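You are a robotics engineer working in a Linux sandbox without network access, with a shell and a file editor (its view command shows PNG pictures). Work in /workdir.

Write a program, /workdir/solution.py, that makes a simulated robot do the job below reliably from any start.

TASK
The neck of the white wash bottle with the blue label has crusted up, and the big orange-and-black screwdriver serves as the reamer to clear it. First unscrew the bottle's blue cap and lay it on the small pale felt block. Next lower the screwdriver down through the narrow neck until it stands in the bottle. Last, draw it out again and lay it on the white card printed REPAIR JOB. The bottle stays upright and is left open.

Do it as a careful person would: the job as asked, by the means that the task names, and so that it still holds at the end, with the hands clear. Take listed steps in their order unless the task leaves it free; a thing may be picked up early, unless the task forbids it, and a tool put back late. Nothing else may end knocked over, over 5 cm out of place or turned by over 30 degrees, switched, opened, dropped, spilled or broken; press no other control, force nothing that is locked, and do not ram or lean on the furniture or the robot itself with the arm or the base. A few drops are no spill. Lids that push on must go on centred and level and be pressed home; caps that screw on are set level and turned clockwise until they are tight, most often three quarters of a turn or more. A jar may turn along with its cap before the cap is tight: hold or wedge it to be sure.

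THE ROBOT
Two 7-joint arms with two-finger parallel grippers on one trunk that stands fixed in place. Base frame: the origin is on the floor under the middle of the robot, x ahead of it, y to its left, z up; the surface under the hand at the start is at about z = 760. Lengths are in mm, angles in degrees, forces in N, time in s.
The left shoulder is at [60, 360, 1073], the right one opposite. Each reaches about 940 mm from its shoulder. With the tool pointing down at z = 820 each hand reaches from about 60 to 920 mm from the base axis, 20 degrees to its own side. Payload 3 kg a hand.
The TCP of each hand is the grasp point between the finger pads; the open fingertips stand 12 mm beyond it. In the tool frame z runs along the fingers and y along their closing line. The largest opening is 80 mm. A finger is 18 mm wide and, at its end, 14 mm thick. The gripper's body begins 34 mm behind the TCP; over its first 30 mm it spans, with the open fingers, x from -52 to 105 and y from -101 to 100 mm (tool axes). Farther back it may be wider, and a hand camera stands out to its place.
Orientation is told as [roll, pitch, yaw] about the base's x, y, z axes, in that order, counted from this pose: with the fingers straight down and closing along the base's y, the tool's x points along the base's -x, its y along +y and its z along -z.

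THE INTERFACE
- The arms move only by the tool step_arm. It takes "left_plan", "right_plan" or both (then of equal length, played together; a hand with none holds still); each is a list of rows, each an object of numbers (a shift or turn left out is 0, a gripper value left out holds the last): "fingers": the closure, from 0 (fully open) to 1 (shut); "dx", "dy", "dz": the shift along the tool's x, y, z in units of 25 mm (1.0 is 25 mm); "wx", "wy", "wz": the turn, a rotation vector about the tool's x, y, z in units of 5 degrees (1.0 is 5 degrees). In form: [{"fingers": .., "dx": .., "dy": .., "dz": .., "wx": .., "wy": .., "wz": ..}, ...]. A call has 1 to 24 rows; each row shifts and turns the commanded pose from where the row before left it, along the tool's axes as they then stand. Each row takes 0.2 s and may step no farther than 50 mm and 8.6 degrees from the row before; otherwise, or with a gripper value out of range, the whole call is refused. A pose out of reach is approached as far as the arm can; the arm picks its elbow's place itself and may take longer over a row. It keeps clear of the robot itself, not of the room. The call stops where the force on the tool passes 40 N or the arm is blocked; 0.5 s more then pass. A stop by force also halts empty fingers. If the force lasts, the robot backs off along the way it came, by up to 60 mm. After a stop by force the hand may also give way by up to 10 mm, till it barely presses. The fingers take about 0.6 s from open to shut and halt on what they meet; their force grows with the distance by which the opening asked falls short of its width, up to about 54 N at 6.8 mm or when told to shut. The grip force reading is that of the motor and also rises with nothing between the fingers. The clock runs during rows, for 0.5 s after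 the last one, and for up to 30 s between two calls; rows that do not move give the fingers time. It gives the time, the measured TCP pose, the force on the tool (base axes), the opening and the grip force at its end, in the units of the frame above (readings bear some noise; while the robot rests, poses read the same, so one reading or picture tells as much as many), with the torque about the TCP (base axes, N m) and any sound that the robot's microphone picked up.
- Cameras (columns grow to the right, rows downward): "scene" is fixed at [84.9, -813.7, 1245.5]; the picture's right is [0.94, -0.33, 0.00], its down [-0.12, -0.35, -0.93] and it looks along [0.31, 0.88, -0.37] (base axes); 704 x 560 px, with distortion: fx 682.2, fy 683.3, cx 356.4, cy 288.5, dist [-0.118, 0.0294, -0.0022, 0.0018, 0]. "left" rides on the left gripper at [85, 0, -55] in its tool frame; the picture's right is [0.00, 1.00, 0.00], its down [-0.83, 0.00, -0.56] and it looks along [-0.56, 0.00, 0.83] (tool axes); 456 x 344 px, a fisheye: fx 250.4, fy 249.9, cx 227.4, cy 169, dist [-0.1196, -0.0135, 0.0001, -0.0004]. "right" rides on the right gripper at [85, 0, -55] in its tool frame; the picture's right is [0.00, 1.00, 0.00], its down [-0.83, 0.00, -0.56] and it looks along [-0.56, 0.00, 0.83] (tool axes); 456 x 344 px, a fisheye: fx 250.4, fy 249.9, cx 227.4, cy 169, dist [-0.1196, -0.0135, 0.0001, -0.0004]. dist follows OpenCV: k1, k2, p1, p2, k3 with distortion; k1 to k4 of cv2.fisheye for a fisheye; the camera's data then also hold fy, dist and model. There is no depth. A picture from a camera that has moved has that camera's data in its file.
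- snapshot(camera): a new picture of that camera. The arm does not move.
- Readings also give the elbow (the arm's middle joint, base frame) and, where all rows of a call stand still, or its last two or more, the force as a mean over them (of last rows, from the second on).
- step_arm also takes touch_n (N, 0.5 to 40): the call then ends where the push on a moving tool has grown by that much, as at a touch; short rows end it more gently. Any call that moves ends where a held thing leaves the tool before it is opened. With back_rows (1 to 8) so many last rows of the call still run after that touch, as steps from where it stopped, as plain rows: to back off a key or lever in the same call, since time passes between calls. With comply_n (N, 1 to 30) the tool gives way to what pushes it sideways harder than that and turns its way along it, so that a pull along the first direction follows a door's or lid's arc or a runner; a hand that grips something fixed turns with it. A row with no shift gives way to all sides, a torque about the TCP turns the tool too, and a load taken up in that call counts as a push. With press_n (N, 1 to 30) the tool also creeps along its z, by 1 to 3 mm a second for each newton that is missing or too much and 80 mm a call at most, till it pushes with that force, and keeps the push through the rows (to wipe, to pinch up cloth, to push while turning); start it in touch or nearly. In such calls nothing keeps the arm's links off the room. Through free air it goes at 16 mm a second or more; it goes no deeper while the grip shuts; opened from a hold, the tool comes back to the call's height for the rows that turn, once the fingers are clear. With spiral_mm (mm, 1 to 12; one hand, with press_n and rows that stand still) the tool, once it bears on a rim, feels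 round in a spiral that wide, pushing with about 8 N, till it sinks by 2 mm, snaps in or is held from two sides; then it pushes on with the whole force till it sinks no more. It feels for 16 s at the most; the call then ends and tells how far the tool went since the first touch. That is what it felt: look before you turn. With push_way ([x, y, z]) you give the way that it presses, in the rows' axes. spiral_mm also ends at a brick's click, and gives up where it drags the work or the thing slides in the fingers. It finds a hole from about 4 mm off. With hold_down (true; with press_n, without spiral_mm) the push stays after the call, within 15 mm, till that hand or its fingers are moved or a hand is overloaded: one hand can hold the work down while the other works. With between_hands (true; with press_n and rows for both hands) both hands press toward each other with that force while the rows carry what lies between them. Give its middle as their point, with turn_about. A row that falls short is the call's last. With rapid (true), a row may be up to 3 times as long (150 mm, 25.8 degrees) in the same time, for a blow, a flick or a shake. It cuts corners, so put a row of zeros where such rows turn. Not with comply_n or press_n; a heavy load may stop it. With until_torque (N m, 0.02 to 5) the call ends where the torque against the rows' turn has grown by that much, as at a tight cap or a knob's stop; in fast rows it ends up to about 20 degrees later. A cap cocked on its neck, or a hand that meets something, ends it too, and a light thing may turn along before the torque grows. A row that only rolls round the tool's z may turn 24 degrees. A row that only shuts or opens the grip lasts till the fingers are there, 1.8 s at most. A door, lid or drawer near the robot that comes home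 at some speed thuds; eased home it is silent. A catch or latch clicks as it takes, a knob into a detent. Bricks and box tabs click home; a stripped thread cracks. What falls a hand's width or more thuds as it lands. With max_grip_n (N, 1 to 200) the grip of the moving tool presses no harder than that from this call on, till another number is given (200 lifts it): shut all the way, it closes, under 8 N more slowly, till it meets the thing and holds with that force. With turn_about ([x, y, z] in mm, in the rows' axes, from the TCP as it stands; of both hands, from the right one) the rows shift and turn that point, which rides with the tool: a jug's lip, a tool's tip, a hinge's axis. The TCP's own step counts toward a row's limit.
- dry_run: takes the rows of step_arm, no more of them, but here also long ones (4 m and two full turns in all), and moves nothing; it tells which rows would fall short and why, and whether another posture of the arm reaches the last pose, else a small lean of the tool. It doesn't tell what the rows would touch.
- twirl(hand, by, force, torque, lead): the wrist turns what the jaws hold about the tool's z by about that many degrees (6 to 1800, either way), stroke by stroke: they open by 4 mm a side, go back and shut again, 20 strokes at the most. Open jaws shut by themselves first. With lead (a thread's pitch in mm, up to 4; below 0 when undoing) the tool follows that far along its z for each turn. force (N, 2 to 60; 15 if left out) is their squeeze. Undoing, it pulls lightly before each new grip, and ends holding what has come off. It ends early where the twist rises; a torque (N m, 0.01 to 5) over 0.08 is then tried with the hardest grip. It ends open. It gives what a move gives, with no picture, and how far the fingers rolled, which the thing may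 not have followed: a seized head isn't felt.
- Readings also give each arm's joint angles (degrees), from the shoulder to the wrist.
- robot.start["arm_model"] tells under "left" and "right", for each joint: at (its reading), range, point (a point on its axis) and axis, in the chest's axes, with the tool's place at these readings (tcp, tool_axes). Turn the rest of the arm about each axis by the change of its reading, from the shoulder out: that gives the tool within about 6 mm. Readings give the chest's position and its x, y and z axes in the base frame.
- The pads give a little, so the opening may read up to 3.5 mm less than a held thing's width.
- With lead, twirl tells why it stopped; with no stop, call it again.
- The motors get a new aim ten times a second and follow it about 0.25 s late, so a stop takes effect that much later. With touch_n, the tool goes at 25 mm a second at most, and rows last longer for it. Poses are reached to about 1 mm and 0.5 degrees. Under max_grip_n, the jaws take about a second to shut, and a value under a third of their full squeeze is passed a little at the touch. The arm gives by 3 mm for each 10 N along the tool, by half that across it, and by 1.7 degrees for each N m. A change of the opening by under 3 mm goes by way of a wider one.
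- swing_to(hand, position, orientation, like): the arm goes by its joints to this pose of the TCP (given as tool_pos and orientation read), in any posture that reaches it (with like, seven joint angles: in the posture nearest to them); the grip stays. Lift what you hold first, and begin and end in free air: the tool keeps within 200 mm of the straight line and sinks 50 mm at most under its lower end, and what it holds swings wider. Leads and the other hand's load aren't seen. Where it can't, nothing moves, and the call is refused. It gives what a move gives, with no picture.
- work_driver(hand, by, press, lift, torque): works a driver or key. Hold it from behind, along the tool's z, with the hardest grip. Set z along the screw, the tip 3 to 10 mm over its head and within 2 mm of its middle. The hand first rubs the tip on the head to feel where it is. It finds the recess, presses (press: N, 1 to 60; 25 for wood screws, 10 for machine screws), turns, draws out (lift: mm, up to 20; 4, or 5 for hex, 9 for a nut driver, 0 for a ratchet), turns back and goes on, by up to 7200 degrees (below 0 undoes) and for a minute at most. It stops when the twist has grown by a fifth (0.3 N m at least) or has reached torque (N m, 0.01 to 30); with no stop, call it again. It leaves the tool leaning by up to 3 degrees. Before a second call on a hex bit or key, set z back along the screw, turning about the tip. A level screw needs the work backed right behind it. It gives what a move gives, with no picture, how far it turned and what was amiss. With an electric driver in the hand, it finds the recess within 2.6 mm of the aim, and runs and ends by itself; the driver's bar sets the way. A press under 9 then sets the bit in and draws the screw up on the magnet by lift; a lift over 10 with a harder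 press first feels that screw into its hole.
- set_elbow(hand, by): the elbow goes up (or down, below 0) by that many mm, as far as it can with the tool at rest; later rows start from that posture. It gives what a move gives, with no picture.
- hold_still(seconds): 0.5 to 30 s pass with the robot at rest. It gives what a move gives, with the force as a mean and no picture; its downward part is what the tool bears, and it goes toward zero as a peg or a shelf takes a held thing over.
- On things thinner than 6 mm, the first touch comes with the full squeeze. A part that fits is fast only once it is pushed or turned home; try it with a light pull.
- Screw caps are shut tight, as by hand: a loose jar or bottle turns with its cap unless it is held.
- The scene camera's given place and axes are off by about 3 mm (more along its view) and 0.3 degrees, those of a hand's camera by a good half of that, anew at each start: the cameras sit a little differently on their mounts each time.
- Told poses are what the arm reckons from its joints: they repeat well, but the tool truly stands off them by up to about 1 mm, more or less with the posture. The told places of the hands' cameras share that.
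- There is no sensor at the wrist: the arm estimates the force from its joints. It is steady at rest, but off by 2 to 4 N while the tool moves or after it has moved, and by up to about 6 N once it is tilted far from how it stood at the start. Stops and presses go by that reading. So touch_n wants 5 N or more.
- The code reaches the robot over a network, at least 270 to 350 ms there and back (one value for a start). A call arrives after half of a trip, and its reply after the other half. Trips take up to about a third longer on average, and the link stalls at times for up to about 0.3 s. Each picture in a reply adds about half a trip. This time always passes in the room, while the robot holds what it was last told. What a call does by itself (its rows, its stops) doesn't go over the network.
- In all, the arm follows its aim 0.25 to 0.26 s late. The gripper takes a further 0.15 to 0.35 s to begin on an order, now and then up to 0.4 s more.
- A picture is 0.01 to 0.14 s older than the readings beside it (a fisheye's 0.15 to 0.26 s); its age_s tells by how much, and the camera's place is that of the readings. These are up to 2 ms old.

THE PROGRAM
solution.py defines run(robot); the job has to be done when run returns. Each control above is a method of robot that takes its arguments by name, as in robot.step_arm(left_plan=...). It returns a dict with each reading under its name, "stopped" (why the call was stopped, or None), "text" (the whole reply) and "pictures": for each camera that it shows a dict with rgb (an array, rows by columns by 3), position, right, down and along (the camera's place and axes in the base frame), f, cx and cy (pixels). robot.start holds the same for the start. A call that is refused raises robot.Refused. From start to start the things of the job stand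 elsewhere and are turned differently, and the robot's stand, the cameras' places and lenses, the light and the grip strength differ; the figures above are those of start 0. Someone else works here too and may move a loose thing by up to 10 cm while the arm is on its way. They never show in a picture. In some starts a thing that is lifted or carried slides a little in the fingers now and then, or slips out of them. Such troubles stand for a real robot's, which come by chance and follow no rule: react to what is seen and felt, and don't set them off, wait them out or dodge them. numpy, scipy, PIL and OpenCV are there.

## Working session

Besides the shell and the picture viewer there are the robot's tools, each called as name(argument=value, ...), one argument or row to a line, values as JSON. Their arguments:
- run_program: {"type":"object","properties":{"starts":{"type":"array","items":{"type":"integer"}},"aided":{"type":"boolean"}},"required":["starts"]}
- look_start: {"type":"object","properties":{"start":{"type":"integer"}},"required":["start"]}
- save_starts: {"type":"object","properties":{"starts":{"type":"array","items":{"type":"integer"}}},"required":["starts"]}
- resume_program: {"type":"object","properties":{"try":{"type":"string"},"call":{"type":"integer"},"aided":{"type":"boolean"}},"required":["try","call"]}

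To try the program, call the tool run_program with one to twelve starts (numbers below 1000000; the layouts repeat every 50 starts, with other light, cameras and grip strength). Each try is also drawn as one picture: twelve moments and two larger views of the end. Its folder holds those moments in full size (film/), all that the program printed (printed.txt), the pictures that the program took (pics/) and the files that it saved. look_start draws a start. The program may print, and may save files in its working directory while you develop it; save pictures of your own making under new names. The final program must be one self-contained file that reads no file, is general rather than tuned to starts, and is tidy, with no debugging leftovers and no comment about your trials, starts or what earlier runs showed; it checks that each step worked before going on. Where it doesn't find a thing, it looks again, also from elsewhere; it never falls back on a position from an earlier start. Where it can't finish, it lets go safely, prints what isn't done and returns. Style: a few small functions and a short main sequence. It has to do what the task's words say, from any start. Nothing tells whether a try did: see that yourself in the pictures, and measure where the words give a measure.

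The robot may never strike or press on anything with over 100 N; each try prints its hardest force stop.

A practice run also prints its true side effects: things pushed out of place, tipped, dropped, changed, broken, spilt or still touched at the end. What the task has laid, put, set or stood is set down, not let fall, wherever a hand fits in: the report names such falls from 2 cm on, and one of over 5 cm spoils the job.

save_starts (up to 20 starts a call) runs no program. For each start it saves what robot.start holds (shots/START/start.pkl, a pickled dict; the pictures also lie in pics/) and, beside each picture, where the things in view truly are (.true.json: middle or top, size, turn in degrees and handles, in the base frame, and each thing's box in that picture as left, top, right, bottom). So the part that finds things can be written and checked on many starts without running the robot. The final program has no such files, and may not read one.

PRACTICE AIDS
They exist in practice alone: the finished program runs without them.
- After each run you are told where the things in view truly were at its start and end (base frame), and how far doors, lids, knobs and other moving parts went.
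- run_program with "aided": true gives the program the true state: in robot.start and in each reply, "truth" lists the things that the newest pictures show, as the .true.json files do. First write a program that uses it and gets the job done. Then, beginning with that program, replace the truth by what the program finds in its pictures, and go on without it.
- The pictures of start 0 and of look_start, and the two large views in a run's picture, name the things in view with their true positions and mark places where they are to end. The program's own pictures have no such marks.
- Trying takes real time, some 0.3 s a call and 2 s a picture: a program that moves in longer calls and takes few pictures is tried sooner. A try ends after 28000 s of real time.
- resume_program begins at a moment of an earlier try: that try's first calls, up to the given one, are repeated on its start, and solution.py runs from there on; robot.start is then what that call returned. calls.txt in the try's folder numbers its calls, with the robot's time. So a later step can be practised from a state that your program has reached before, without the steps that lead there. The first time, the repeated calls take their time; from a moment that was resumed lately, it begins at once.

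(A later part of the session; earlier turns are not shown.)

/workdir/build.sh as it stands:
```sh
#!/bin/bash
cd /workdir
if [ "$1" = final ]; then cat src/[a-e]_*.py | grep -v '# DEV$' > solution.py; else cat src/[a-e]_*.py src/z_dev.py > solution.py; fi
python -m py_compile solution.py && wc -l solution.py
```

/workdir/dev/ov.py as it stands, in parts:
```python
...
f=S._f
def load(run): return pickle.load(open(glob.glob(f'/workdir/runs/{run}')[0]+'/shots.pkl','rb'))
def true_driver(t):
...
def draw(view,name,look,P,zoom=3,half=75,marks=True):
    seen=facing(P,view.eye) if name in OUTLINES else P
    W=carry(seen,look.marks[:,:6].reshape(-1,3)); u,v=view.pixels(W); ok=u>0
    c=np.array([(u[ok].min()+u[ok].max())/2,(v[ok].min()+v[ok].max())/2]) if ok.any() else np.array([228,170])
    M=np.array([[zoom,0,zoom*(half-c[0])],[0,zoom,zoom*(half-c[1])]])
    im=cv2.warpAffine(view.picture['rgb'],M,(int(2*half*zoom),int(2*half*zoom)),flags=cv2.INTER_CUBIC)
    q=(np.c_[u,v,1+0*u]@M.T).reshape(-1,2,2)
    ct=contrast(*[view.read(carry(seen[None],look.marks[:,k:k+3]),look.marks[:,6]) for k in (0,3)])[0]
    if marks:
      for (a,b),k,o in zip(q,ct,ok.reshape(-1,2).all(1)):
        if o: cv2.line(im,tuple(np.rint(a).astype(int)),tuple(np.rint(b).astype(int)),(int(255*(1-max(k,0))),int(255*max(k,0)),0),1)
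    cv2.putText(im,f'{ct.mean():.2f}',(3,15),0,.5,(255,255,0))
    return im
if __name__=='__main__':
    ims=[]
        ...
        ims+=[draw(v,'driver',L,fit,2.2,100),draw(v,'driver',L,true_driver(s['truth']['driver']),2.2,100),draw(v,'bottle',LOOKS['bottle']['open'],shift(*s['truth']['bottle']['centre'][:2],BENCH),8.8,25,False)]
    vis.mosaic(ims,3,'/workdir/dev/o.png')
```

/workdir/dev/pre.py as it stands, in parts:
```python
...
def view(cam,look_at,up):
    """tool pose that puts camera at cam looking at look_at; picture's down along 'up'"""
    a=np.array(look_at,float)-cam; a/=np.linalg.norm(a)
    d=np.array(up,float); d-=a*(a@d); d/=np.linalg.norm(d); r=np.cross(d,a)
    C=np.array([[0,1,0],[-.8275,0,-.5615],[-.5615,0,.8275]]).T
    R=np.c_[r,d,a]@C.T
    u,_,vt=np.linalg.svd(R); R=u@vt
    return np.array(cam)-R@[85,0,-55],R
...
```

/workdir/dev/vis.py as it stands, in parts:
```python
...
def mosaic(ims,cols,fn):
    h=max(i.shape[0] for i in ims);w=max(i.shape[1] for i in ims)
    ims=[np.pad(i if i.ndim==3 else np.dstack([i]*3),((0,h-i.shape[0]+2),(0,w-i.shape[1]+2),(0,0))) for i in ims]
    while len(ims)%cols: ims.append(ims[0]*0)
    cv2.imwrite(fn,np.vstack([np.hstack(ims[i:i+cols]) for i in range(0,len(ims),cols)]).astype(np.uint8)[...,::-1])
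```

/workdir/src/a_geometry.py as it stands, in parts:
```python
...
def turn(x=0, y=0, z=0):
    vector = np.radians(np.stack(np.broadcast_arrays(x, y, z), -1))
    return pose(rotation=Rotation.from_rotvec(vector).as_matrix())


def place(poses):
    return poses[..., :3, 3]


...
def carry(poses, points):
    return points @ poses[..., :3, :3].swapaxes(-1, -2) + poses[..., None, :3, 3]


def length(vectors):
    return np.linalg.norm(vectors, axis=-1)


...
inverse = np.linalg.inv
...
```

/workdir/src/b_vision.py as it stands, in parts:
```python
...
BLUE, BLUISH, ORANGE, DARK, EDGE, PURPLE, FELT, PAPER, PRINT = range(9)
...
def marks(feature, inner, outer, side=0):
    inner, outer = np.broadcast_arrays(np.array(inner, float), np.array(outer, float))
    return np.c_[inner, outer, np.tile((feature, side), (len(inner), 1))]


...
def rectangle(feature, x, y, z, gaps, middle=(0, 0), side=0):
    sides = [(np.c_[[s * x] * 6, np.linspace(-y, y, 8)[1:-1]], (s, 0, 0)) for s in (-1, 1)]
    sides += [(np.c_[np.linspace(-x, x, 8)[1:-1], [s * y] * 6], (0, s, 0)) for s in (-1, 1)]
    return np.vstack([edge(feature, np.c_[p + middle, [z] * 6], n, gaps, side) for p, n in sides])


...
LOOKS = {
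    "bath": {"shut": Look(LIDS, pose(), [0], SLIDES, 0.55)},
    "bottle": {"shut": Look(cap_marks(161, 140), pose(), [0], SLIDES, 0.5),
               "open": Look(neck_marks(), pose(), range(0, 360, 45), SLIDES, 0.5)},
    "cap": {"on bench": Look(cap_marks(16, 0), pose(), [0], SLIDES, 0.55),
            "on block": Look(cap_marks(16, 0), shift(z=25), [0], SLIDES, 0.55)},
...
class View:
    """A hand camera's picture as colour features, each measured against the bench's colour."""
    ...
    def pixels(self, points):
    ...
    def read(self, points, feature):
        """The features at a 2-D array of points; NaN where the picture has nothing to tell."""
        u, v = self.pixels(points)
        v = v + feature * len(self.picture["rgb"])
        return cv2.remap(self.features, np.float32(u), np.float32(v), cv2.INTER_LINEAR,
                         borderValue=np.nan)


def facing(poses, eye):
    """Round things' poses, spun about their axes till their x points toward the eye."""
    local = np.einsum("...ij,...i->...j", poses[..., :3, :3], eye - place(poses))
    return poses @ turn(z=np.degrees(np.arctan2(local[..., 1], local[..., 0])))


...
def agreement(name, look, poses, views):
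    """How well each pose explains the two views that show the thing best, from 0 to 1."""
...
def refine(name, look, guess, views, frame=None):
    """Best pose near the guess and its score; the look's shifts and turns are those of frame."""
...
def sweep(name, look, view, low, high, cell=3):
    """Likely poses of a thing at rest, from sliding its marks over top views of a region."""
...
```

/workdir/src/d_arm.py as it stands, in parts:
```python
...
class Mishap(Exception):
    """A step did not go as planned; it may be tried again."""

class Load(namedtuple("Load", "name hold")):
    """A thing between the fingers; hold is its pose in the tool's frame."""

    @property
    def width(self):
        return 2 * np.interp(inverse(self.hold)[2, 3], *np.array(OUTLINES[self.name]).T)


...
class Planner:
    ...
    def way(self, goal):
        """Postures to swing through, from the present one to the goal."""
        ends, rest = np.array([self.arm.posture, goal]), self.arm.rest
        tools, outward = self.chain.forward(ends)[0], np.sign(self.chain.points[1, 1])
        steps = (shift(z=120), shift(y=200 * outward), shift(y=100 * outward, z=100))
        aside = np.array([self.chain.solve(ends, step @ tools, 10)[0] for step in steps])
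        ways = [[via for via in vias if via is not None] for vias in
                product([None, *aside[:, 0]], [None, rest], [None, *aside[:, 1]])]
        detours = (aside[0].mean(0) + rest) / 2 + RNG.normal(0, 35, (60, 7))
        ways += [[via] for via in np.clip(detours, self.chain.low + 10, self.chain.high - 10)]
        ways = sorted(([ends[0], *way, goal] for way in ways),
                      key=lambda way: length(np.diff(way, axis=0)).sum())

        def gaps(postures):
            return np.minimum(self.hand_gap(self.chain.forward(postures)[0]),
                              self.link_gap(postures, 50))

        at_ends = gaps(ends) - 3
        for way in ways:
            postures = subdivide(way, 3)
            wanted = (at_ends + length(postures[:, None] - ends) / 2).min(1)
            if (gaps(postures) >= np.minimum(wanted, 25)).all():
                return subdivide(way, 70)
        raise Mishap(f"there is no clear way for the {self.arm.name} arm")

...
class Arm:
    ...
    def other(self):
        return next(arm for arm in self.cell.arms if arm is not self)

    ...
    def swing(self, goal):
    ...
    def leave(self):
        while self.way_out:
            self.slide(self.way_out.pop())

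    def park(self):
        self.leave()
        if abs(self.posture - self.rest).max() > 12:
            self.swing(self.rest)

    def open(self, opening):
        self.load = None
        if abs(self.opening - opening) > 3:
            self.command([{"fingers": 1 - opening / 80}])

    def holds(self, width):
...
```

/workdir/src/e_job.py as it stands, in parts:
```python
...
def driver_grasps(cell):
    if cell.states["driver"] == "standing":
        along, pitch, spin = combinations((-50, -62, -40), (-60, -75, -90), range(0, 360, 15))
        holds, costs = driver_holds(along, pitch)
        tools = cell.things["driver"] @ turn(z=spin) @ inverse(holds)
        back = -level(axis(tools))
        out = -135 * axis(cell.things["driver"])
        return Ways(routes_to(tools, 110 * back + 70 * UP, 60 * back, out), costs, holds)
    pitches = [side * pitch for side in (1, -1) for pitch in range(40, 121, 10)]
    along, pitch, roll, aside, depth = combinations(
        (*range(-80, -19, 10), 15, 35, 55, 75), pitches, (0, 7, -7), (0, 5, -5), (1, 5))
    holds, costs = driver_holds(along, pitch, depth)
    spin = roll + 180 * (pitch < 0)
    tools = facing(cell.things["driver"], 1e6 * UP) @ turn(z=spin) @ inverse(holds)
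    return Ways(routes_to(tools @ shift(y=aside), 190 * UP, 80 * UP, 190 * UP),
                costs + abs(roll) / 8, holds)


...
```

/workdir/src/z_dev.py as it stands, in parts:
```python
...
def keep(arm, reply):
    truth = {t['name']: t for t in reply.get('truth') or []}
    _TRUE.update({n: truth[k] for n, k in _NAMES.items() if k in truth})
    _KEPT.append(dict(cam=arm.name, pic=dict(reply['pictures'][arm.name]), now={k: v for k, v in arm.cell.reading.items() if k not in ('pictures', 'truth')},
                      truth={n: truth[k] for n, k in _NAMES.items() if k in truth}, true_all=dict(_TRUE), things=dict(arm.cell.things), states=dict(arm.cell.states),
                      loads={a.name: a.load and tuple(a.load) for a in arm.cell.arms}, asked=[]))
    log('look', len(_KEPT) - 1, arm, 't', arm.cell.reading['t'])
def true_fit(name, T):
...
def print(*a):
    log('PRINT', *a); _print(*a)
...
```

run_program(
  starts=[13,51,52,53,54,56],
  aided=true,
)

```text
start 13: the program ran to its end; ended at 294 s after 120 calls; force stops 0; side effects: none; picture: runs/012_start13/film.png
truly, at the start (base frame, mm): board wash bottle middle [436.0, -87.0, 839.0], turned -104.0 degrees; felt polishing block middle [326.0, 261.0, 772.0], turned -27.0 degrees; cross screwdriver middle [357.0, 160.0, 775.0], turned -163.0 degrees; wash bottle top [436.0, -87.0, 764.0], turned -104.0 degrees; index card middle [335.0, -170.0, 761.0], turned 90.0 degrees; ultrasonic bath lid middle [579.0, 20.0, 883.0], turned to -0.0 degrees (shut 0.0, open 105.0); curing box lid middle [580.0, 290.0, 836.0], turned to -0.0 degrees (shut 0.0, open 105.0); white UV curing box plug middle [823.0, 290.0, 860.0], turned -90.0 degrees; steel ultrasonic bath plug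 middle [823.0, 20.0, 860.0], turned -90.0 degrees; steel ultrasonic bath middle [580.0, 20.0, 820.0], turned 90.0 degrees; white UV curing box middle [580.0, 290.0, 794.0], turned 90.0 degrees; mics drawer middle [727.0, -493.0, 944.0], slid to 0.0 (shut 0.0, open 95.0); steel ultrasonic bath cord middle [739.0, 29.0, 774.0]; white UV curing box cord middle [743.0, 299.0, 774.0]; blue bottle cap middle [436.0, -87.0, 913.0], turned -104.0 degrees; blue screen heater middle [580.0, -250.0, 800.0], turned 90.0 degrees
truly, at the end (base frame, mm): board wash bottle middle [436.0, -84.0, 839.0], turned -104.0 degrees; felt polishing block middle [326.0, 261.0, 772.0], turned -27.0 degrees; cross screwdriver middle [330.0, -187.0, 777.0], turned -105.0 degrees; wash bottle top [436.0, -84.0, 764.0], turned -104.0 degrees; index card middle [335.0, -170.0, 761.0], turned 90.0 degrees; mics drawer middle [727.0, -493.0, 944.0], slid to 0.0 (shut 0.0, open 95.0); ports drawer middle [727.0, -576.0, 944.0], slid to 0.0 (shut 0.0, open 95.0)
truly, parts that move: ultrasonic bath lid turns from 0 (shut) to 105 (open) degrees: -0 at the start, -0 to -0 on the way, -0 at the end; curing box lid turns from 0 (shut) to 105 (open) degrees: -0 at the start, -0 to -0 on the way, -0 at the end; mics drawer slides from 0 (shut) to 95 (open) mm: 0 at the start, 0 to 0 on the way, 0 at the end; ports drawer slides from 0 (shut) to 95 (open) mm: 0 at the start, 0 to 0 on the way, 0 at the end; battery charger key slides from 0 (shut) to 2 (open) mm: -0 at the start, -0 to -0 on the way, -0 at the end; curing box key slides from 0 (shut) to 2 (open) mm: -0 at the start, -0 to -0 on the way, -0 at the end; ultrasonic bath key slides from 0 (shut) to 2 (open) mm: -0 at the start, -0 to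 -0 on the way, -0 at the end; screen heater key slides from 0 (shut) to 2 (open) mm: -0 at the start, -0 to -0 on the way, -0 at the end
lay_driver: a thing has moved
lay_driver: a thing has moved
lay_driver: a thing has moved

start 51: the program ran to its end; ended at 217 s after 93 calls; force stops 0; side effects: none; picture: runs/012_start51/film.png
truly, at the start (base frame, mm): board wash bottle middle [394.0, 60.0, 839.0], turned -179.0 degrees; felt polishing block middle [372.0, 166.0, 772.0], turned -103.0 degrees; cross screwdriver middle [470.0, 100.0, 775.0], turned 90.0 degrees; wash bottle top [394.0, 60.0, 764.0], turned -179.0 degrees; index card middle [438.0, -102.0, 761.0], turned -106.0 degrees; ultrasonic bath lid middle [629.0, 20.0, 883.0], turned to -0.0 degrees (shut 0.0, open 105.0); blue bottle cap middle [394.0, 60.0, 913.0], turned -179.0 degrees; curing box lid middle [630.0, 290.0, 836.0], turned to -0.0 degrees (shut 0.0, open 105.0); blue screen heater middle [630.0, -250.0, 800.0], turned 90.0 degrees; screen heater key middle [554.0, -280.0, 788.0], slid to -0.0 (shut 0.0, open 2.0); steel ultrasonic bath middle [630.0, 20.0, 820.0], turned 90.0 degrees; cracked screen middle [465.0, -280.0, 768.0], turned 94.0 degrees; white UV curing box middle [630.0, 290.0, 794.0], turned 90.0 degrees; red broken phone middle [465.0, -280.0, 763.0], turned 94.0 degrees; curing box key middle [566.0, 260.0, 785.0], slid to -0.0 (shut 0.0, open 2.0); clear glass guard middle [475.0, 300.0, 769.0], turned 87.0 degrees
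truly, at the end (base frame, mm): board wash bottle middle [394.0, 60.0, 839.0], turned -179.0 degrees; felt polishing block middle [372.0, 166.0, 772.0], turned -103.0 degrees; cross screwdriver middle [439.0, -82.0, 775.0], turned 78.0 degrees; wash bottle top [394.0, 60.0, 764.0], turned -179.0 degrees; index card middle [438.0, -102.0, 761.0], turned -106.0 degrees; mics drawer middle [777.0, -493.0, 944.0], slid to 0.0 (shut 0.0, open 95.0)
truly, parts that move: ultrasonic bath lid turns from 0 (shut) to 105 (open) degrees: -0 at the start, -0 to -0 on the way, -0 at the end; curing box lid turns from 0 (shut) to 105 (open) degrees: -0 at the start, -0 to -0 on the way, -0 at the end; screen heater key slides from 0 (shut) to 2 (open) mm: -0 at the start, -0 to -0 on the way, -0 at the end; curing box key slides from 0 (shut) to 2 (open) mm: -0 at the start, -0 to -0 on the way, -0 at the end; battery charger key slides from 0 (shut) to 2 (open) mm: -0 at the start, -0 to -0 on the way, -0 at the end; mics drawer slides from 0 (shut) to 95 (open) mm: 0 at the start, 0 to 0 on the way, 0 at the end; ultrasonic bath key slides from 0 (shut) to 2 (open) mm: -0 at the start, -0 to -0 on the way, -0 at the end

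start 52: the program ran to its end; ended at 145 s after 41 calls; force stops 0; side effects: wash bottle/cap is still touched; picture: runs/012_start52/film.png
truly, at the start (base frame, mm): board wash bottle middle [327.0, 142.0, 839.0], turned 144.0 degrees; felt polishing block middle [329.0, 328.0, 772.0], turned 22.0 degrees; cross screwdriver middle [420.0, 200.0, 775.0], turned 90.0 degrees; wash bottle top [327.0, 142.0, 764.0], turned 144.0 degrees; index card middle [331.0, -3.0, 761.0], turned -82.0 degrees; blue bottle cap middle [327.0, 142.0, 913.0], turned 144.0 degrees; curing box lid middle [580.0, 390.0, 836.0], turned to -0.0 degrees (shut 0.0, open 105.0); ultrasonic bath lid middle [579.0, 120.0, 883.0], turned to -0.0 degrees (shut 0.0, open 105.0); screen heater key middle [503.0, -180.0, 788.0], slid to -0.0 (shut 0.0, open 2.0); cracked screen middle [415.0, -180.0, 768.0], turned 94.0 degrees; red broken phone middle [415.0, -180.0, 763.0], turned 94.0 degrees; blue screen heater middle [580.0, -150.0, 800.0], turned 90.0 degrees; ultrasonic bath key middle [526.0, 90.0, 787.0], slid to -0.0 (shut 0.0, open 2.0); curing box key middle [516.0, 360.0, 785.0], slid to -0.0 (shut 0.0, open 2.0); white UV curing box middle [580.0, 390.0, 794.0], turned 90.0 degrees; steel ultrasonic bath middle [580.0, 120.0, 820.0], turned 90.0 degrees
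truly, at the end (base frame, mm): board wash bottle middle [327.0, 141.0, 839.0], turned 145.0 degrees; felt polishing block middle [329.0, 328.0, 772.0], turned 22.0 degrees; cross screwdriver middle [420.0, 200.0, 775.0], turned 90.0 degrees; wash bottle top [327.0, 141.0, 764.0], turned 145.0 degrees; index card middle [331.0, -3.0, 761.0], turned -82.0 degrees; blue bottle cap middle [476.0, -472.0, 1272.0], turned -78.0 degrees; ports drawer middle [727.0, -477.0, 944.0], slid to 0.0 (shut 0.0, open 95.0); mics drawer middle [727.0, -394.0, 944.0], slid to 0.0 (shut 0.0, open 95.0)
truly, parts that move: curing box lid turns from 0 (shut) to 105 (open) degrees: -0 at the start, -0 to -0 on the way, -0 at the end; ultrasonic bath lid turns from 0 (shut) to 105 (open) degrees: -0 at the start, -0 to -0 on the way, -0 at the end; screen heater key slides from 0 (shut) to 2 (open) mm: -0 at the start, -0 to -0 on the way, -0 at the end; ultrasonic bath key slides from 0 (shut) to 2 (open) mm: -0 at the start, -0 to -0 on the way, -0 at the end; curing box key slides from 0 (shut) to 2 (open) mm: -0 at the start, -0 to -0 on the way, -0 at the end; battery charger key slides from 0 (shut) to 2 (open) mm: -0 at the start, -0 to -0 on the way, -0 at the end; ports drawer slides from 0 (shut) to 95 (open) mm: 0 at the start, 0 to 0 on the way, 0 at the end; mics drawer slides from 0 (shut) to 95 (open) mm: 0 at the start, 0 to 0 on the way, 0 at the end
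lay_cap: there is no clear way for the left arm
lay_cap: there is no clear way for the left arm
lay_cap: there is no clear way for the left arm
lay_cap: there is no clear way for the left arm
lay_cap: there is no clear way for the left arm
lay_cap: there is no clear way for the left arm
Not done: lay_cap

start 53: the program ran to its end; ended at 217 s after 97 calls; force stops 0; side effects: none; picture: runs/012_start53/film.png
truly, at the start (base frame, mm): board wash bottle middle [348.0, 156.0, 839.0], turned -127.0 degrees; felt polishing block middle [307.0, 338.0, 772.0], turned -7.0 degrees; cross screwdriver middle [420.0, 150.0, 775.0], turned 90.0 degrees; wash bottle top [348.0, 156.0, 764.0], turned -127.0 degrees; index card middle [313.0, -41.0, 761.0], turned 96.0 degrees; ultrasonic bath lid middle [579.0, 70.0, 883.0], turned to -0.0 degrees (shut 0.0, open 105.0); curing box lid middle [580.0, 340.0, 836.0], turned to -0.0 degrees (shut 0.0, open 105.0); battery charger key middle [533.0, 550.0, 782.0], slid to -0.0 (shut 0.0, open 2.0); white UV curing box middle [580.0, 340.0, 794.0], turned 90.0 degrees; curing box key middle [516.0, 310.0, 785.0], slid to -0.0 (shut 0.0, open 2.0); black battery charger middle [580.0, 580.0, 782.0], turned 90.0 degrees; toothbrush middle [440.0, 550.0, 768.0], turned 90.0 degrees; clear glass guard middle [425.0, 350.0, 769.0], turned 87.0 degrees; gold phone middle [425.0, 350.0, 764.0], turned 87.0 degrees; steel ultrasonic bath middle [580.0, 70.0, 820.0], turned 90.0 degrees; ultrasonic bath key middle [526.0, 40.0, 787.0], slid to -0.0 (shut 0.0, open 2.0)
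truly, at the end (base frame, mm): board wash bottle middle [349.0, 156.0, 839.0], turned -127.0 degrees; felt polishing block middle [307.0, 338.0, 772.0], turned -7.0 degrees; cross screwdriver middle [308.0, -59.0, 774.0], turned -86.0 degrees; wash bottle top [349.0, 156.0, 764.0], turned -127.0 degrees; index card middle [313.0, -41.0, 761.0], turned 96.0 degrees; mics drawer middle [727.0, -443.0, 944.0], slid to 0.0 (shut 0.0, open 95.0); ports drawer middle [727.0, -526.0, 944.0], slid to 0.0 (shut 0.0, open 95.0)
truly, parts that move: ultrasonic bath lid turns from 0 (shut) to 105 (open) degrees: -0 at the start, -0 to -0 on the way, -0 at the end; curing box lid turns from 0 (shut) to 105 (open) degrees: -0 at the start, -0 to -0 on the way, -0 at the end; battery charger key slides from 0 (shut) to 2 (open) mm: -0 at the start, -0 to -0 on the way, -0 at the end; curing box key slides from 0 (shut) to 2 (open) mm: -0 at the start, -0 to -0 on the way, -0 at the end; ultrasonic bath key slides from 0 (shut) to 2 (open) mm: -0 at the start, -0 to -0 on the way, -0 at the end; mics drawer slides from 0 (shut) to 95 (open) mm: 0 at the start, 0 to 0 on the way, 0 at the end; ports drawer slides from 0 (shut) to 95 (open) mm: 0 at the start, 0 to 0 on the way, 0 at the end; screen heater key slides from 0 (shut) to 2 (open) mm: -0 at the start, -0 to -0 on the way, -0 at the end
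lay_driver: a thing has moved

start 54: the program ran to its end; ended at 218 s after 100 calls; force stops 0; side effects: none; picture: runs/012_start54/film.png
truly, at the start (base frame, mm): board wash bottle middle [398.0, 76.0, 839.0], turned 103.0 degrees; felt polishing block middle [376.0, -16.0, 772.0], turned 135.0 degrees; cross screwdriver middle [470.0, 150.0, 775.0], turned 90.0 degrees; wash bottle top [398.0, 76.0, 764.0], turned 103.0 degrees; index card middle [385.0, -120.0, 761.0], turned 90.0 degrees; ultrasonic bath lid middle [629.0, 70.0, 883.0], turned to -0.0 degrees (shut 0.0, open 105.0); blue bottle cap middle [398.0, 76.0, 913.0], turned 103.0 degrees; blue screen heater middle [630.0, -200.0, 800.0], turned 90.0 degrees; curing box lid middle [630.0, 340.0, 836.0], turned to -0.0 degrees (shut 0.0, open 105.0); clear glass guard middle [475.0, 350.0, 769.0], turned 87.0 degrees; gold phone middle [475.0, 350.0, 764.0], turned 87.0 degrees; steel ultrasonic bath middle [630.0, 70.0, 820.0], turned 90.0 degrees; white UV curing box middle [630.0, 340.0, 794.0], turned 90.0 degrees; blue screen heater plug middle [873.0, -200.0, 860.0], turned -90.0 degrees; cracked screen middle [465.0, -230.0, 768.0], turned 94.0 degrees; red broken phone middle [465.0, -230.0, 763.0], turned 94.0 degrees
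truly, at the end (base frame, mm): board wash bottle middle [399.0, 77.0, 839.0], turned 105.0 degrees; felt polishing block middle [376.0, -16.0, 772.0], turned 135.0 degrees; cross screwdriver middle [387.0, -100.0, 770.0], turned 59.0 degrees; wash bottle top [399.0, 77.0, 764.0], turned 105.0 degrees; index card middle [385.0, -120.0, 761.0], turned 90.0 degrees; mics drawer middle [777.0, -443.0, 944.0], slid to 0.0 (shut 0.0, open 95.0)
truly, parts that move: ultrasonic bath lid turns from 0 (shut) to 105 (open) degrees: -0 at the start, -0 to -0 on the way, -0 at the end; curing box lid turns from 0 (shut) to 105 (open) degrees: -0 at the start, -0 to -0 on the way, -0 at the end; mics drawer slides from 0 (shut) to 95 (open) mm: 0 at the start, 0 to 0 on the way, 0 at the end; curing box key slides from 0 (shut) to 2 (open) mm: -0 at the start, -0 to -0 on the way, -0 at the end; ultrasonic bath key slides from 0 (shut) to 2 (open) mm: -0 at the start, -0 to -0 on the way, -0 at the end; battery charger key slides from 0 (shut) to 2 (open) mm: -0 at the start, -0 to -0 on the way, -0 at the end; screen heater key slides from 0 (shut) to 2 (open) mm: -0 at the start, -0 to -0 on the way, -0 at the end; top bench drawer slides from 0 (shut) to 360 (open) mm: 0 at the start, 0 to 0 on the way, 0 at the end
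solution.py:1041: UserWarning: Gimbal lock detected. Setting third angle to zero since it is not possible to uniquely determine all angles.
  arm.enter(plan)
lay_driver: a thing has moved

start 56: the program ran to its end; ended at 304 s after 119 calls; force stops 0; side effects: none; picture: runs/012_start56/film.png
truly, at the start (base frame, mm): board wash bottle middle [733.0, 25.0, 839.0], turned 41.0 degrees; felt polishing block middle [615.0, 235.0, 772.0], turned -140.0 degrees; cross screwdriver middle [720.0, 250.0, 775.0], turned 90.0 degrees; wash bottle top [733.0, 25.0, 764.0], turned 41.0 degrees; index card middle [604.0, -241.0, 761.0], turned -84.0 degrees; blue bottle cap middle [733.0, 25.0, 913.0], turned 41.0 degrees; ultrasonic bath lid middle [879.0, 170.0, 883.0], turned to -0.0 degrees (shut 0.0, open 105.0); cracked screen middle [715.0, -130.0, 768.0], turned 94.0 degrees; ultrasonic bath key middle [826.0, 140.0, 787.0], slid to -0.0 (shut 0.0, open 2.0); red broken phone middle [715.0, -130.0, 763.0], turned 94.0 degrees; screen heater key middle [803.0, -130.0, 788.0], slid to -0.0 (shut 0.0, open 2.0); steel ultrasonic bath middle [880.0, 170.0, 820.0], turned 90.0 degrees; blue screen heater middle [880.0, -100.0, 800.0], turned 90.0 degrees; clear glass guard middle [725.0, 450.0, 769.0], turned 87.0 degrees; gold phone middle [725.0, 450.0, 764.0], turned 87.0 degrees; curing box key middle [816.0, 410.0, 785.0], slid to -0.0 (shut 0.0, open 2.0)
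truly, at the end (base frame, mm): board wash bottle middle [733.0, 25.0, 839.0], turned 45.0 degrees; felt polishing block middle [615.0, 235.0, 772.0], turned -140.0 degrees; cross screwdriver middle [603.0, -222.0, 770.0], turned 97.0 degrees; wash bottle top [733.0, 25.0, 764.0], turned 45.0 degrees; index card middle [604.0, -241.0, 761.0], turned -84.0 degrees
truly, parts that move: ultrasonic bath lid turns from 0 (shut) to 105 (open) degrees: -0 at the start, -0 to -0 on the way, -0 at the end; ultrasonic bath key slides from 0 (shut) to 2 (open) mm: -0 at the start, -0 to -0 on the way, -0 at the end; screen heater key slides from 0 (shut) to 2 (open) mm: -0 at the start, -0 to -0 on the way, -0 at the end; curing box key slides from 0 (shut) to 2 (open) mm: -0 at the start, -0 to -0 on the way, -0 at the end; curing box lid turns from 0 (shut) to 105 (open) degrees: -0 at the start, -0 to -0 on the way, -0 at the end; battery charger key slides from 0 (shut) to 2 (open) mm: -0 at the start, -0 to -0 on the way, -0 at the end; top bench drawer slides from 0 (shut) to 360 (open) mm: 0 at the start, 0 to 0 on the way, 0 at the end; mics drawer slides from 0 (shut) to 95 (open) mm: 0 at the start, 0 to 0 on the way, 0 at the end
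lay_driver: a thing has moved
```

```bash
cd /workdir && for s in 13 51 52 53 54 56; do echo "== $s"; grep -E "TRUTH|PRINT|gauge|lower|standing" runs/012_start$s/log.txt | cut -c7-150 | uniq | head -24; done; tail -22 runs/012_start52/log.txt | cut -c1-150
```

```text
== 13
lower right True -0.10
gauge L [434.0 -82.5 1039.4 | 139 114 -2] 0.50 hold [29.2 -0.4 5.4 | -2 79 -4] was [29.5 0.0 6.2 | 0 80 0]
gauge L [437.1 -83.0 1040.6 | -143 -109 0] 0.52 hold [27.6 -0.3 5.2 | -2 79 -3] was [29.2 -0.4 5.4 | -2 79 -4]
lower left True -0.87
recognise driver standing 0.36 [437.0 -81.8 917.0 | -166 69 0] 1
recognise driver standing 0.28 [438.5 -87.3 917.0 | 165 68 2] 1
PRINT lay_driver: a thing has moved
recognise driver standing 0.27 [433.7 -83.3 917.0 | -166 69 -2] 1
PRINT lay_driver: a thing has moved
recognise driver standing 0.23 [438.6 -86.3 917.0 | 126 126 1] 1
PRINT lay_driver: a thing has moved
recognise driver standing 0.32 [437.7 -85.9 917.0 | 126 126 0] 1
recognise driver standing 0.33 [437.3 -85.2 917.0 | 127 127 1] 1
   TRUTH USED card [335.0 -170.0 760.0 | 0 0 90] lying
lower left True -2.02
== 51
   TRUTH USED block [372.0 166.0 760.0 | -0 -0 -103] lying
lower left True 0.60
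gauge L [396.1 56.4 1037.7 | 155 86 1] 0.56 hold [61.2 3.5 54.0 | -2 49 3] was [61.3 0.0 52.4 | 0 50 0]
gauge L [391.9 61.6 1039.3 | 154 93 0] 0.56 hold [60.5 3.0 54.1 | -3 49 1] was [61.2 3.5 54.0 | -2 49 3]
lower left True 0.29
recognise driver standing 0.32 [389.1 62.7 917.0 | -165 68 15] 1
recognise driver standing 0.25 [396.1 59.9 917.0 | -165 69 8] 1
recognise driver standing 0.31 [390.7 62.9 917.0 | -165 68 13] 1
lower right True 0.08
== 52
PRINT lay_cap: there is no clear way for the left arm
PRINT Not done: lay_cap
== 53
   TRUTH USED block [307.0 338.0 760.0 | 0 0 -7] lying
lower right True -0.90
gauge R [350.2 152.2 1036.6 | 171 -48 -3] 0.54 hold [52.5 2.1 9.8 | -1 79 3] was [49.2 0.0 9.7 | 0 80 0]
gauge R [349.8 155.1 1038.9 | 173 -49 -0] 0.57 hold [52.5 2.2 10.0 | -0 79 4] was [52.5 2.1 9.8 | -1 79 3]
lower right True 0.35
recognise driver standing 0.39 [347.2 155.2 917.0 | -124 -124 5] 1
recognise driver standing 0.29 [348.0 157.2 917.0 | -163 -68 5] 1
PRINT lay_driver: a thing has moved
recognise driver standing 0.28 [348.2 157.7 917.0 | -163 -68 5] 1
recognise driver standing 0.34 [348.7 158.5 917.0 | -162 -67 4] 1
   TRUTH USED card [313.0 -41.0 760.0 | 0 0 96] lying
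lower left True 2.68
== 54
   TRUTH USED block [376.0 -16.0 760.0 | 0 0 135] lying
lower right True 3.30
gauge L [398.9 75.4 1045.4 | -166 -67 2] 0.42 hold [13.7 0.7 2.9 | 2 89 -0] was [20.0 0.0 1.0 | 0 90 0]
gauge L [399.9 77.7 1038.7 | -166 -69 1] 0.47 hold [14.1 0.4 2.9 | 1 89 -1] was [13.7 0.7 2.9 | 2 89 -0]
lower left True 1.72
recognise driver standing 0.38 [400.3 79.0 917.0 | -164 68 0] 1
recognise driver standing 0.37 [400.7 77.5 917.0 | -126 126 1] 1
PRINT lay_driver: a thing has moved
recognise driver standing 0.34 [400.7 78.1 917.0 | -126 126 1] 1
recognise driver standing 0.41 [400.2 76.4 917.0 | -127 127 -1] 1
   TRUTH USED card [385.0 -120.0 760.0 | 0 0 90] lying
lower right True 1.68
== 56
lower left True -0.60
gauge L [735.4 22.7 1037.3 | 140 107 4] 0.56 hold [48.0 3.8 19.9 | -4 70 3] was [47.0 0.0 18.1 | 0 70 0]
gauge L [732.8 25.5 1038.2 | -135 -119 1] 0.53 hold [49.6 3.9 20.1 | -8 69 -5] was [48.0 3.8 19.9 | -4 70 3]
lower left True -2.20
recognise driver standing 0.32 [733.3 25.1 917.0 | 0 177 -0] 1
recognise driver standing 0.29 [733.5 27.2 917.0 | -127 127 1] 1
PRINT lay_driver: a thing has moved
recognise driver standing 0.29 [734.2 26.4 917.0 | 127 -127 -0] 1
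recognise driver standing 0.35 [733.6 26.9 917.0 | -127 127 2] 1
   TRUTH USED card [604.0 -241.0 760.0 | 0 0 -84] lying
lower right True 0.78
rig 30.70
 22.9 slide R [327 142 998] miss 0.46 0.10 [-11 71 97 114 -70 89 -186] F [0 0 0] 
 22.9 slide L [268 120 822] miss 0.47 0.40 [79 31 8 150 -75 92 2] F [0 1 4] 
 22.9 slide L [202 95 987] miss 0.21 0.10 [83 -1 18 157 -60 100 -22] F [2 3 2] 
 22.9 look 7 R t 120.40
 23.2 recognise bottle open 0.65 [325.7 140.6 760.0 | 0 0 90] 1
 23.2    err [-1.3, -0.4, 0.0]
 23.2 step lay_cap 120.40
 24.7 PRINT lay_cap: there is no clear way for the left arm
 26.2 PRINT lay_cap: there is no clear way for the left arm
 27.7 PRINT lay_cap: there is no clear way for the left arm
 29.3 PRINT lay_cap: there is no clear way for the left arm
 30.8 PRINT lay_cap: there is no clear way for the left arm
 32.2 PRINT lay_cap: there is no clear way for the left arm
 32.2 PRINT Not done: lay_cap
 32.3 swing R [326 142 1118] [-10 63 106 104 -60 97 -190] off 2.26 
 32.3 swing R [432 -1 989] [-10 34 70 108 -40 93 -127] off 1.42 
 32.3 swing R [535 -241 1075] [-16 5 39 111 -21 90 -63] off 3.29 
 32.4 swing R [476 -472 1278] [-15 -25 0 115 0 85 -0] off 0.30 
 32.4 swing L [384 204 1069] [33 -13 10 136 -30 93 -11] off 0.75 
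 32.4 swing L [476 472 1278] [-14 -25 -0 115 -0 85 0] off 0.80 
 32.4 end 144.80
```

```bash
cd /workdir && cat > dev/ev.py <<'E'
from ov import *
from multiprocessing import Pool
def cases(name,pats):
    for pat in pats:
        for d in sorted(glob.glob(f'/workdir/runs/{pat}')):
            try: sh=pickle.load(open(d+'/shots.pkl','rb'))
            except Exception: continue
            for i,s in enumerate(sh):
                for kind,n,fit in s.get('asked',[]):
                    if n==name and kind in('confirm','search') and s.get('truth'): yield d.split('/')[-1],i,kind,s
def judge(a):
    name,(run,i,kind,s)=a
    v=View(s['pic']); T=s['true_all']
    if name not in T: return None
    at,state=S.true_fit(name,T); X0,Y0=s['things']['bath'][:2,3] if 'bath' in s['things'] else place(at)[:2]
    lo,hi=(place(at)-130,place(at)+130) if kind=='confirm' else ((X0-330,Y0-620),(X0+240,Y0+620))
    tr,fa=(-1,at),(-1,at,'')
    for st,look in LOOKS[name].items():
        for g in sweep(name,look,v,lo,hi):
            P,sc=refine(name,look,g,[v]); good=length(place(P)-place(at))<8 and st==state
            if good and name in('card','driver'): good=abs((inverse(P)@at)[0 if name=='card' else 2,0 if name=='card' else 2])>0.98
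            if good: tr=max(tr,(sc,P),key=lambda r:r[0])
            elif length(place(P)-place(at))>12 or st!=state: fa=max(fa,(sc,P,st),key=lambda r:r[0])
    loc=refine(name,LOOKS[name][state],at,[v])
    u,w=v.pixels(carry(at,LOOKS[name][state].marks[:,:3]))
    return dict(run=run,i=i,kind=kind,state=state,true=tr,false=fa,loc=loc,at=at,vis=(u>0).mean(),v=s['pic'])
def evaluate(name,pats):
    with Pool(2) as p: return [r for r in p.map(judge,[(name,c) for c in cases(name,pats)]) if r]
if __name__=='__main__':
    name=sys.argv[1]; R=evaluate(name,sys.argv[2:])
    for kind in('confirm','search'):
      for st in LOOKS[name]:
        Q=[r for r in R if r['kind']==kind and r['state']==st]
        if not Q: continue
        V=[r for r in Q if r['vis']>0.9] or Q
        print(kind,st,'n',len(Q),len(V),'true',np.round(np.percentile([r['loc'][1] for r in V],[0,5,25,50,100]),2),'false',np.round(np.percentile([r['false'][0] for r in Q],[50,90,97,100]),2),
          'missed',sum(r['true'][0]<r['loc'][1]-0.08 for r in V),'beaten',sum(r['false'][0]>r['loc'][1] for r in V),'err',np.round(np.percentile([length(place(r['loc'][0])-place(r['at'])) for r in V],[50,90,100]),1))
    V=[r for r in R if r['vis']>0.9]
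    W=sorted([r for r in V if r['kind']=='confirm'],key=lambda r:r['loc'][1])[:8]+sorted([r for r in V if r['kind']=='search'],key=lambda r:r['loc'][1])[:4]
    half=dict(block=60,card=100,driver=110,bottle=45,cap=45,bath=170)[name]; z=150/half
    ims=[draw(View(r['v']),name,LOOKS[name][r['state']],r['loc'][0],z,half) for r in W]
    F=sorted(R,key=lambda r:-r['false'][0])[:4]
    ims+=[draw(View(r['v']),name,LOOKS[name][r['false'][2]],r['false'][1],z,half) for r in F]
    for im,r in zip(ims,W+F): cv2.putText(im,f"{r['run']}:{r['i']}",(60,15),0,.45,(255,255,0))
    vis.mosaic(ims,4,'/workdir/dev/o.png')
E
python - <<'E'
s=open('dev/ov.py').read()
s=s.replace("""    if marks:
      for (a,b),k,o in zip(q,ct,ok.reshape(-1,2).all(1)):""","""    shows=look.marks[:,7]*np.sum((W[1::2]-W[::2])*(view.eye-W[::2]),-1)>=0
    if marks:
      for (a,b),k,o in zip(q,ct,ok.reshape(-1,2).all(1)&shows):""").replace("{ct.mean():.2f}","{agreement(name,look,P[None],[view])[0]:.2f}")
open('dev/ov.py','w').write(s)
E
cd dev; python ev.py block '011_*' '012_*'
```

```text
confirm lying n 14 14 true [0.   0.27 0.51 0.61 0.84] false [0.46 0.5  0.56 0.59] missed 1 beaten 1 err [ 2.8  7.2 12.1]
search lying n 25 25 true [0.32 0.37 0.41 0.5  0.95] false [0.46 0.54 0.59 0.71] missed 14 beaten 12 err [10.5 15.7 20.6]
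```

View /workdir/dev/o.png

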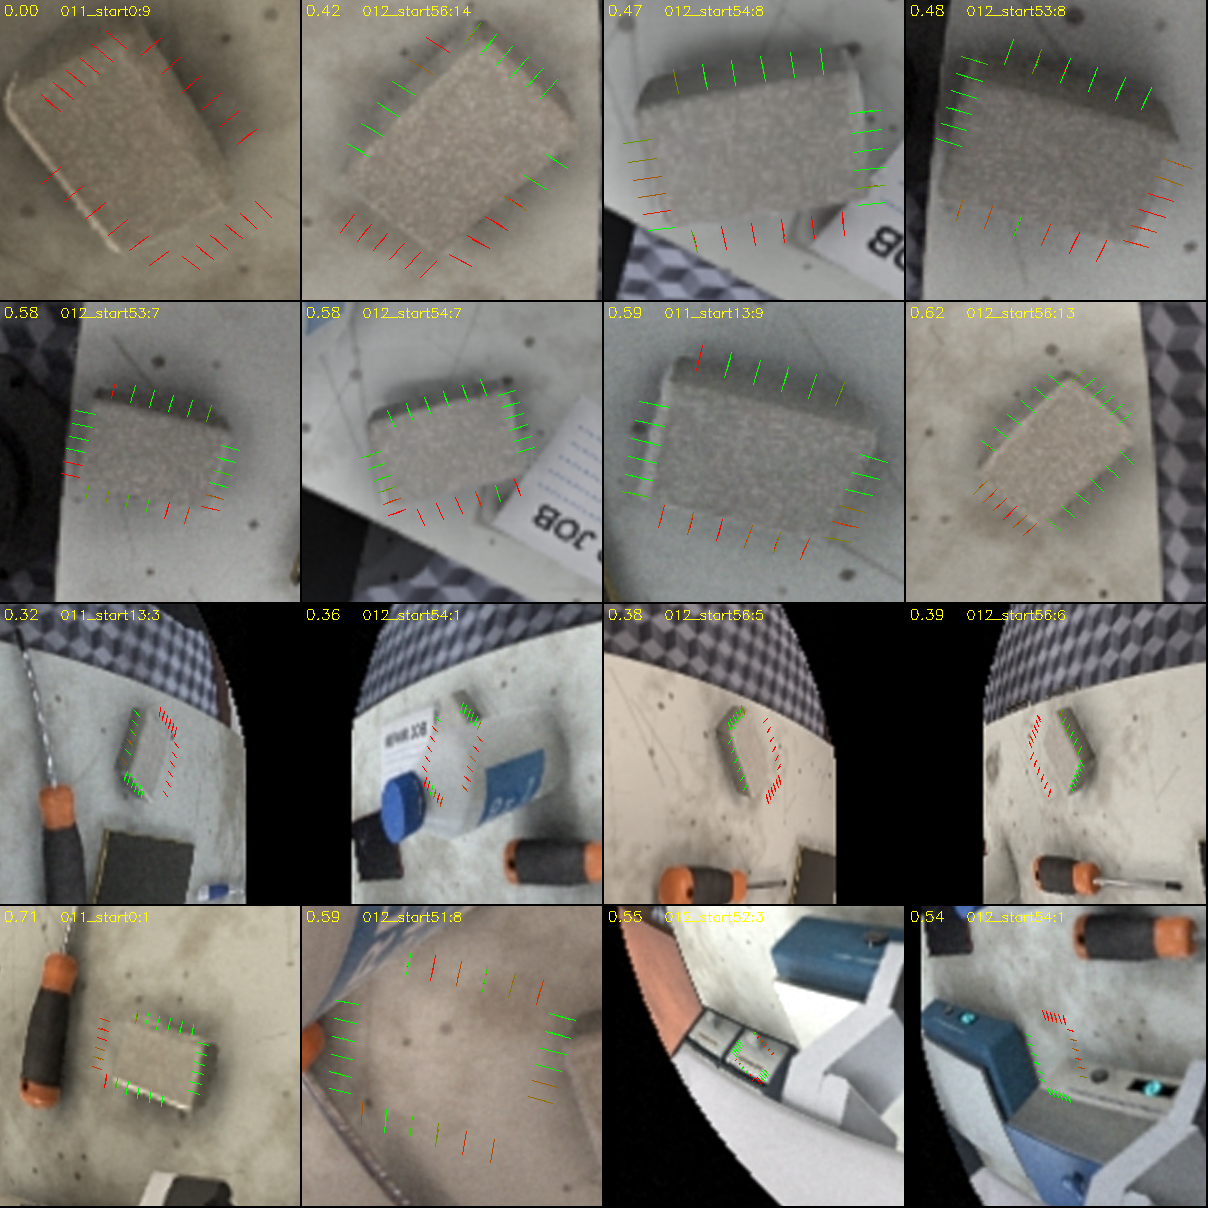

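```bash
cd /workdir && cat > dev/ed.py <<'E'
def sub(fn,a,b):
    s=open(fn).read(); assert s.count(a)==1,(fn,a,s.count(a)); open(fn,'w').write(s.replace(a,b))
def cut(fn,a,b,new):
    s=open(fn).read(); i=s.index(a); j=s.index(b,i); open(fn,'w').write(s[:i]+new+s[j:])
A,B,C,D,E,Z=['/workdir/src/'+n+'.py' for n in 'a_geometry b_vision c_solids d_arm e_job z_dev'.split()]
E
python - <<'E'
import sys; sys.path.insert(0,'dev')
from ed import *
cut(B,'BLOCK = ','CARD = ','BLOCK = rectangle(FELT, 30, 20, 25, (2, 4))\n')
sub(E,'''tools = cell.things["driver"] @ turn(z=spin) @ inverse(holds)''','''tools = facing(cell.things["driver"], (1e6, 0, 0)) @ turn(z=spin) @ inverse(holds)''')
sub(E,'(-60, -75, -90)','(-60, -75, -88)')
sub(E,'range(40, 121, 10)','range(41, 122, 10)')
sub(D,'''        if abs(self.posture - self.rest).max() > 12:
            self.swing(self.rest)
''','''        if abs(self.posture - self.rest).max() > 12:
            try:
                self.swing(self.rest)
            except Blocked:
                self.other.leave()
                self.other.swing(self.other.rest)
                self.swing(self.rest)
''')
sub(D,'''class Load(''','''class Blocked(Mishap):
    """No clear way was found for an arm."""


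class Load(''')
sub(D,'raise Mishap(f"there is no clear way','raise Blocked(f"there is no clear way')
E
./build.sh; cat > dev/g2.py <<'E'
from ov import *
ims=[]
for run in sys.argv[1:]:
  sh=load(run)
  for i,s in enumerate(sh):
    for kind,n,fit in s['asked']:
      if kind=='gauge': k=i; P=fit
  for j in (k-1,k):
    v=View(sh[j]['pic']); ims.append(draw(v,'driver',LOOKS['driver']['lying'],P,*((2.2,100) if j<k else (1.29,170))))
vis.mosaic(ims,4,'/workdir/dev/o.png')
E
cd dev; python g2.py 012_start13 012_start51 012_start54 012_start56
```

```text
1186 solution.py
```

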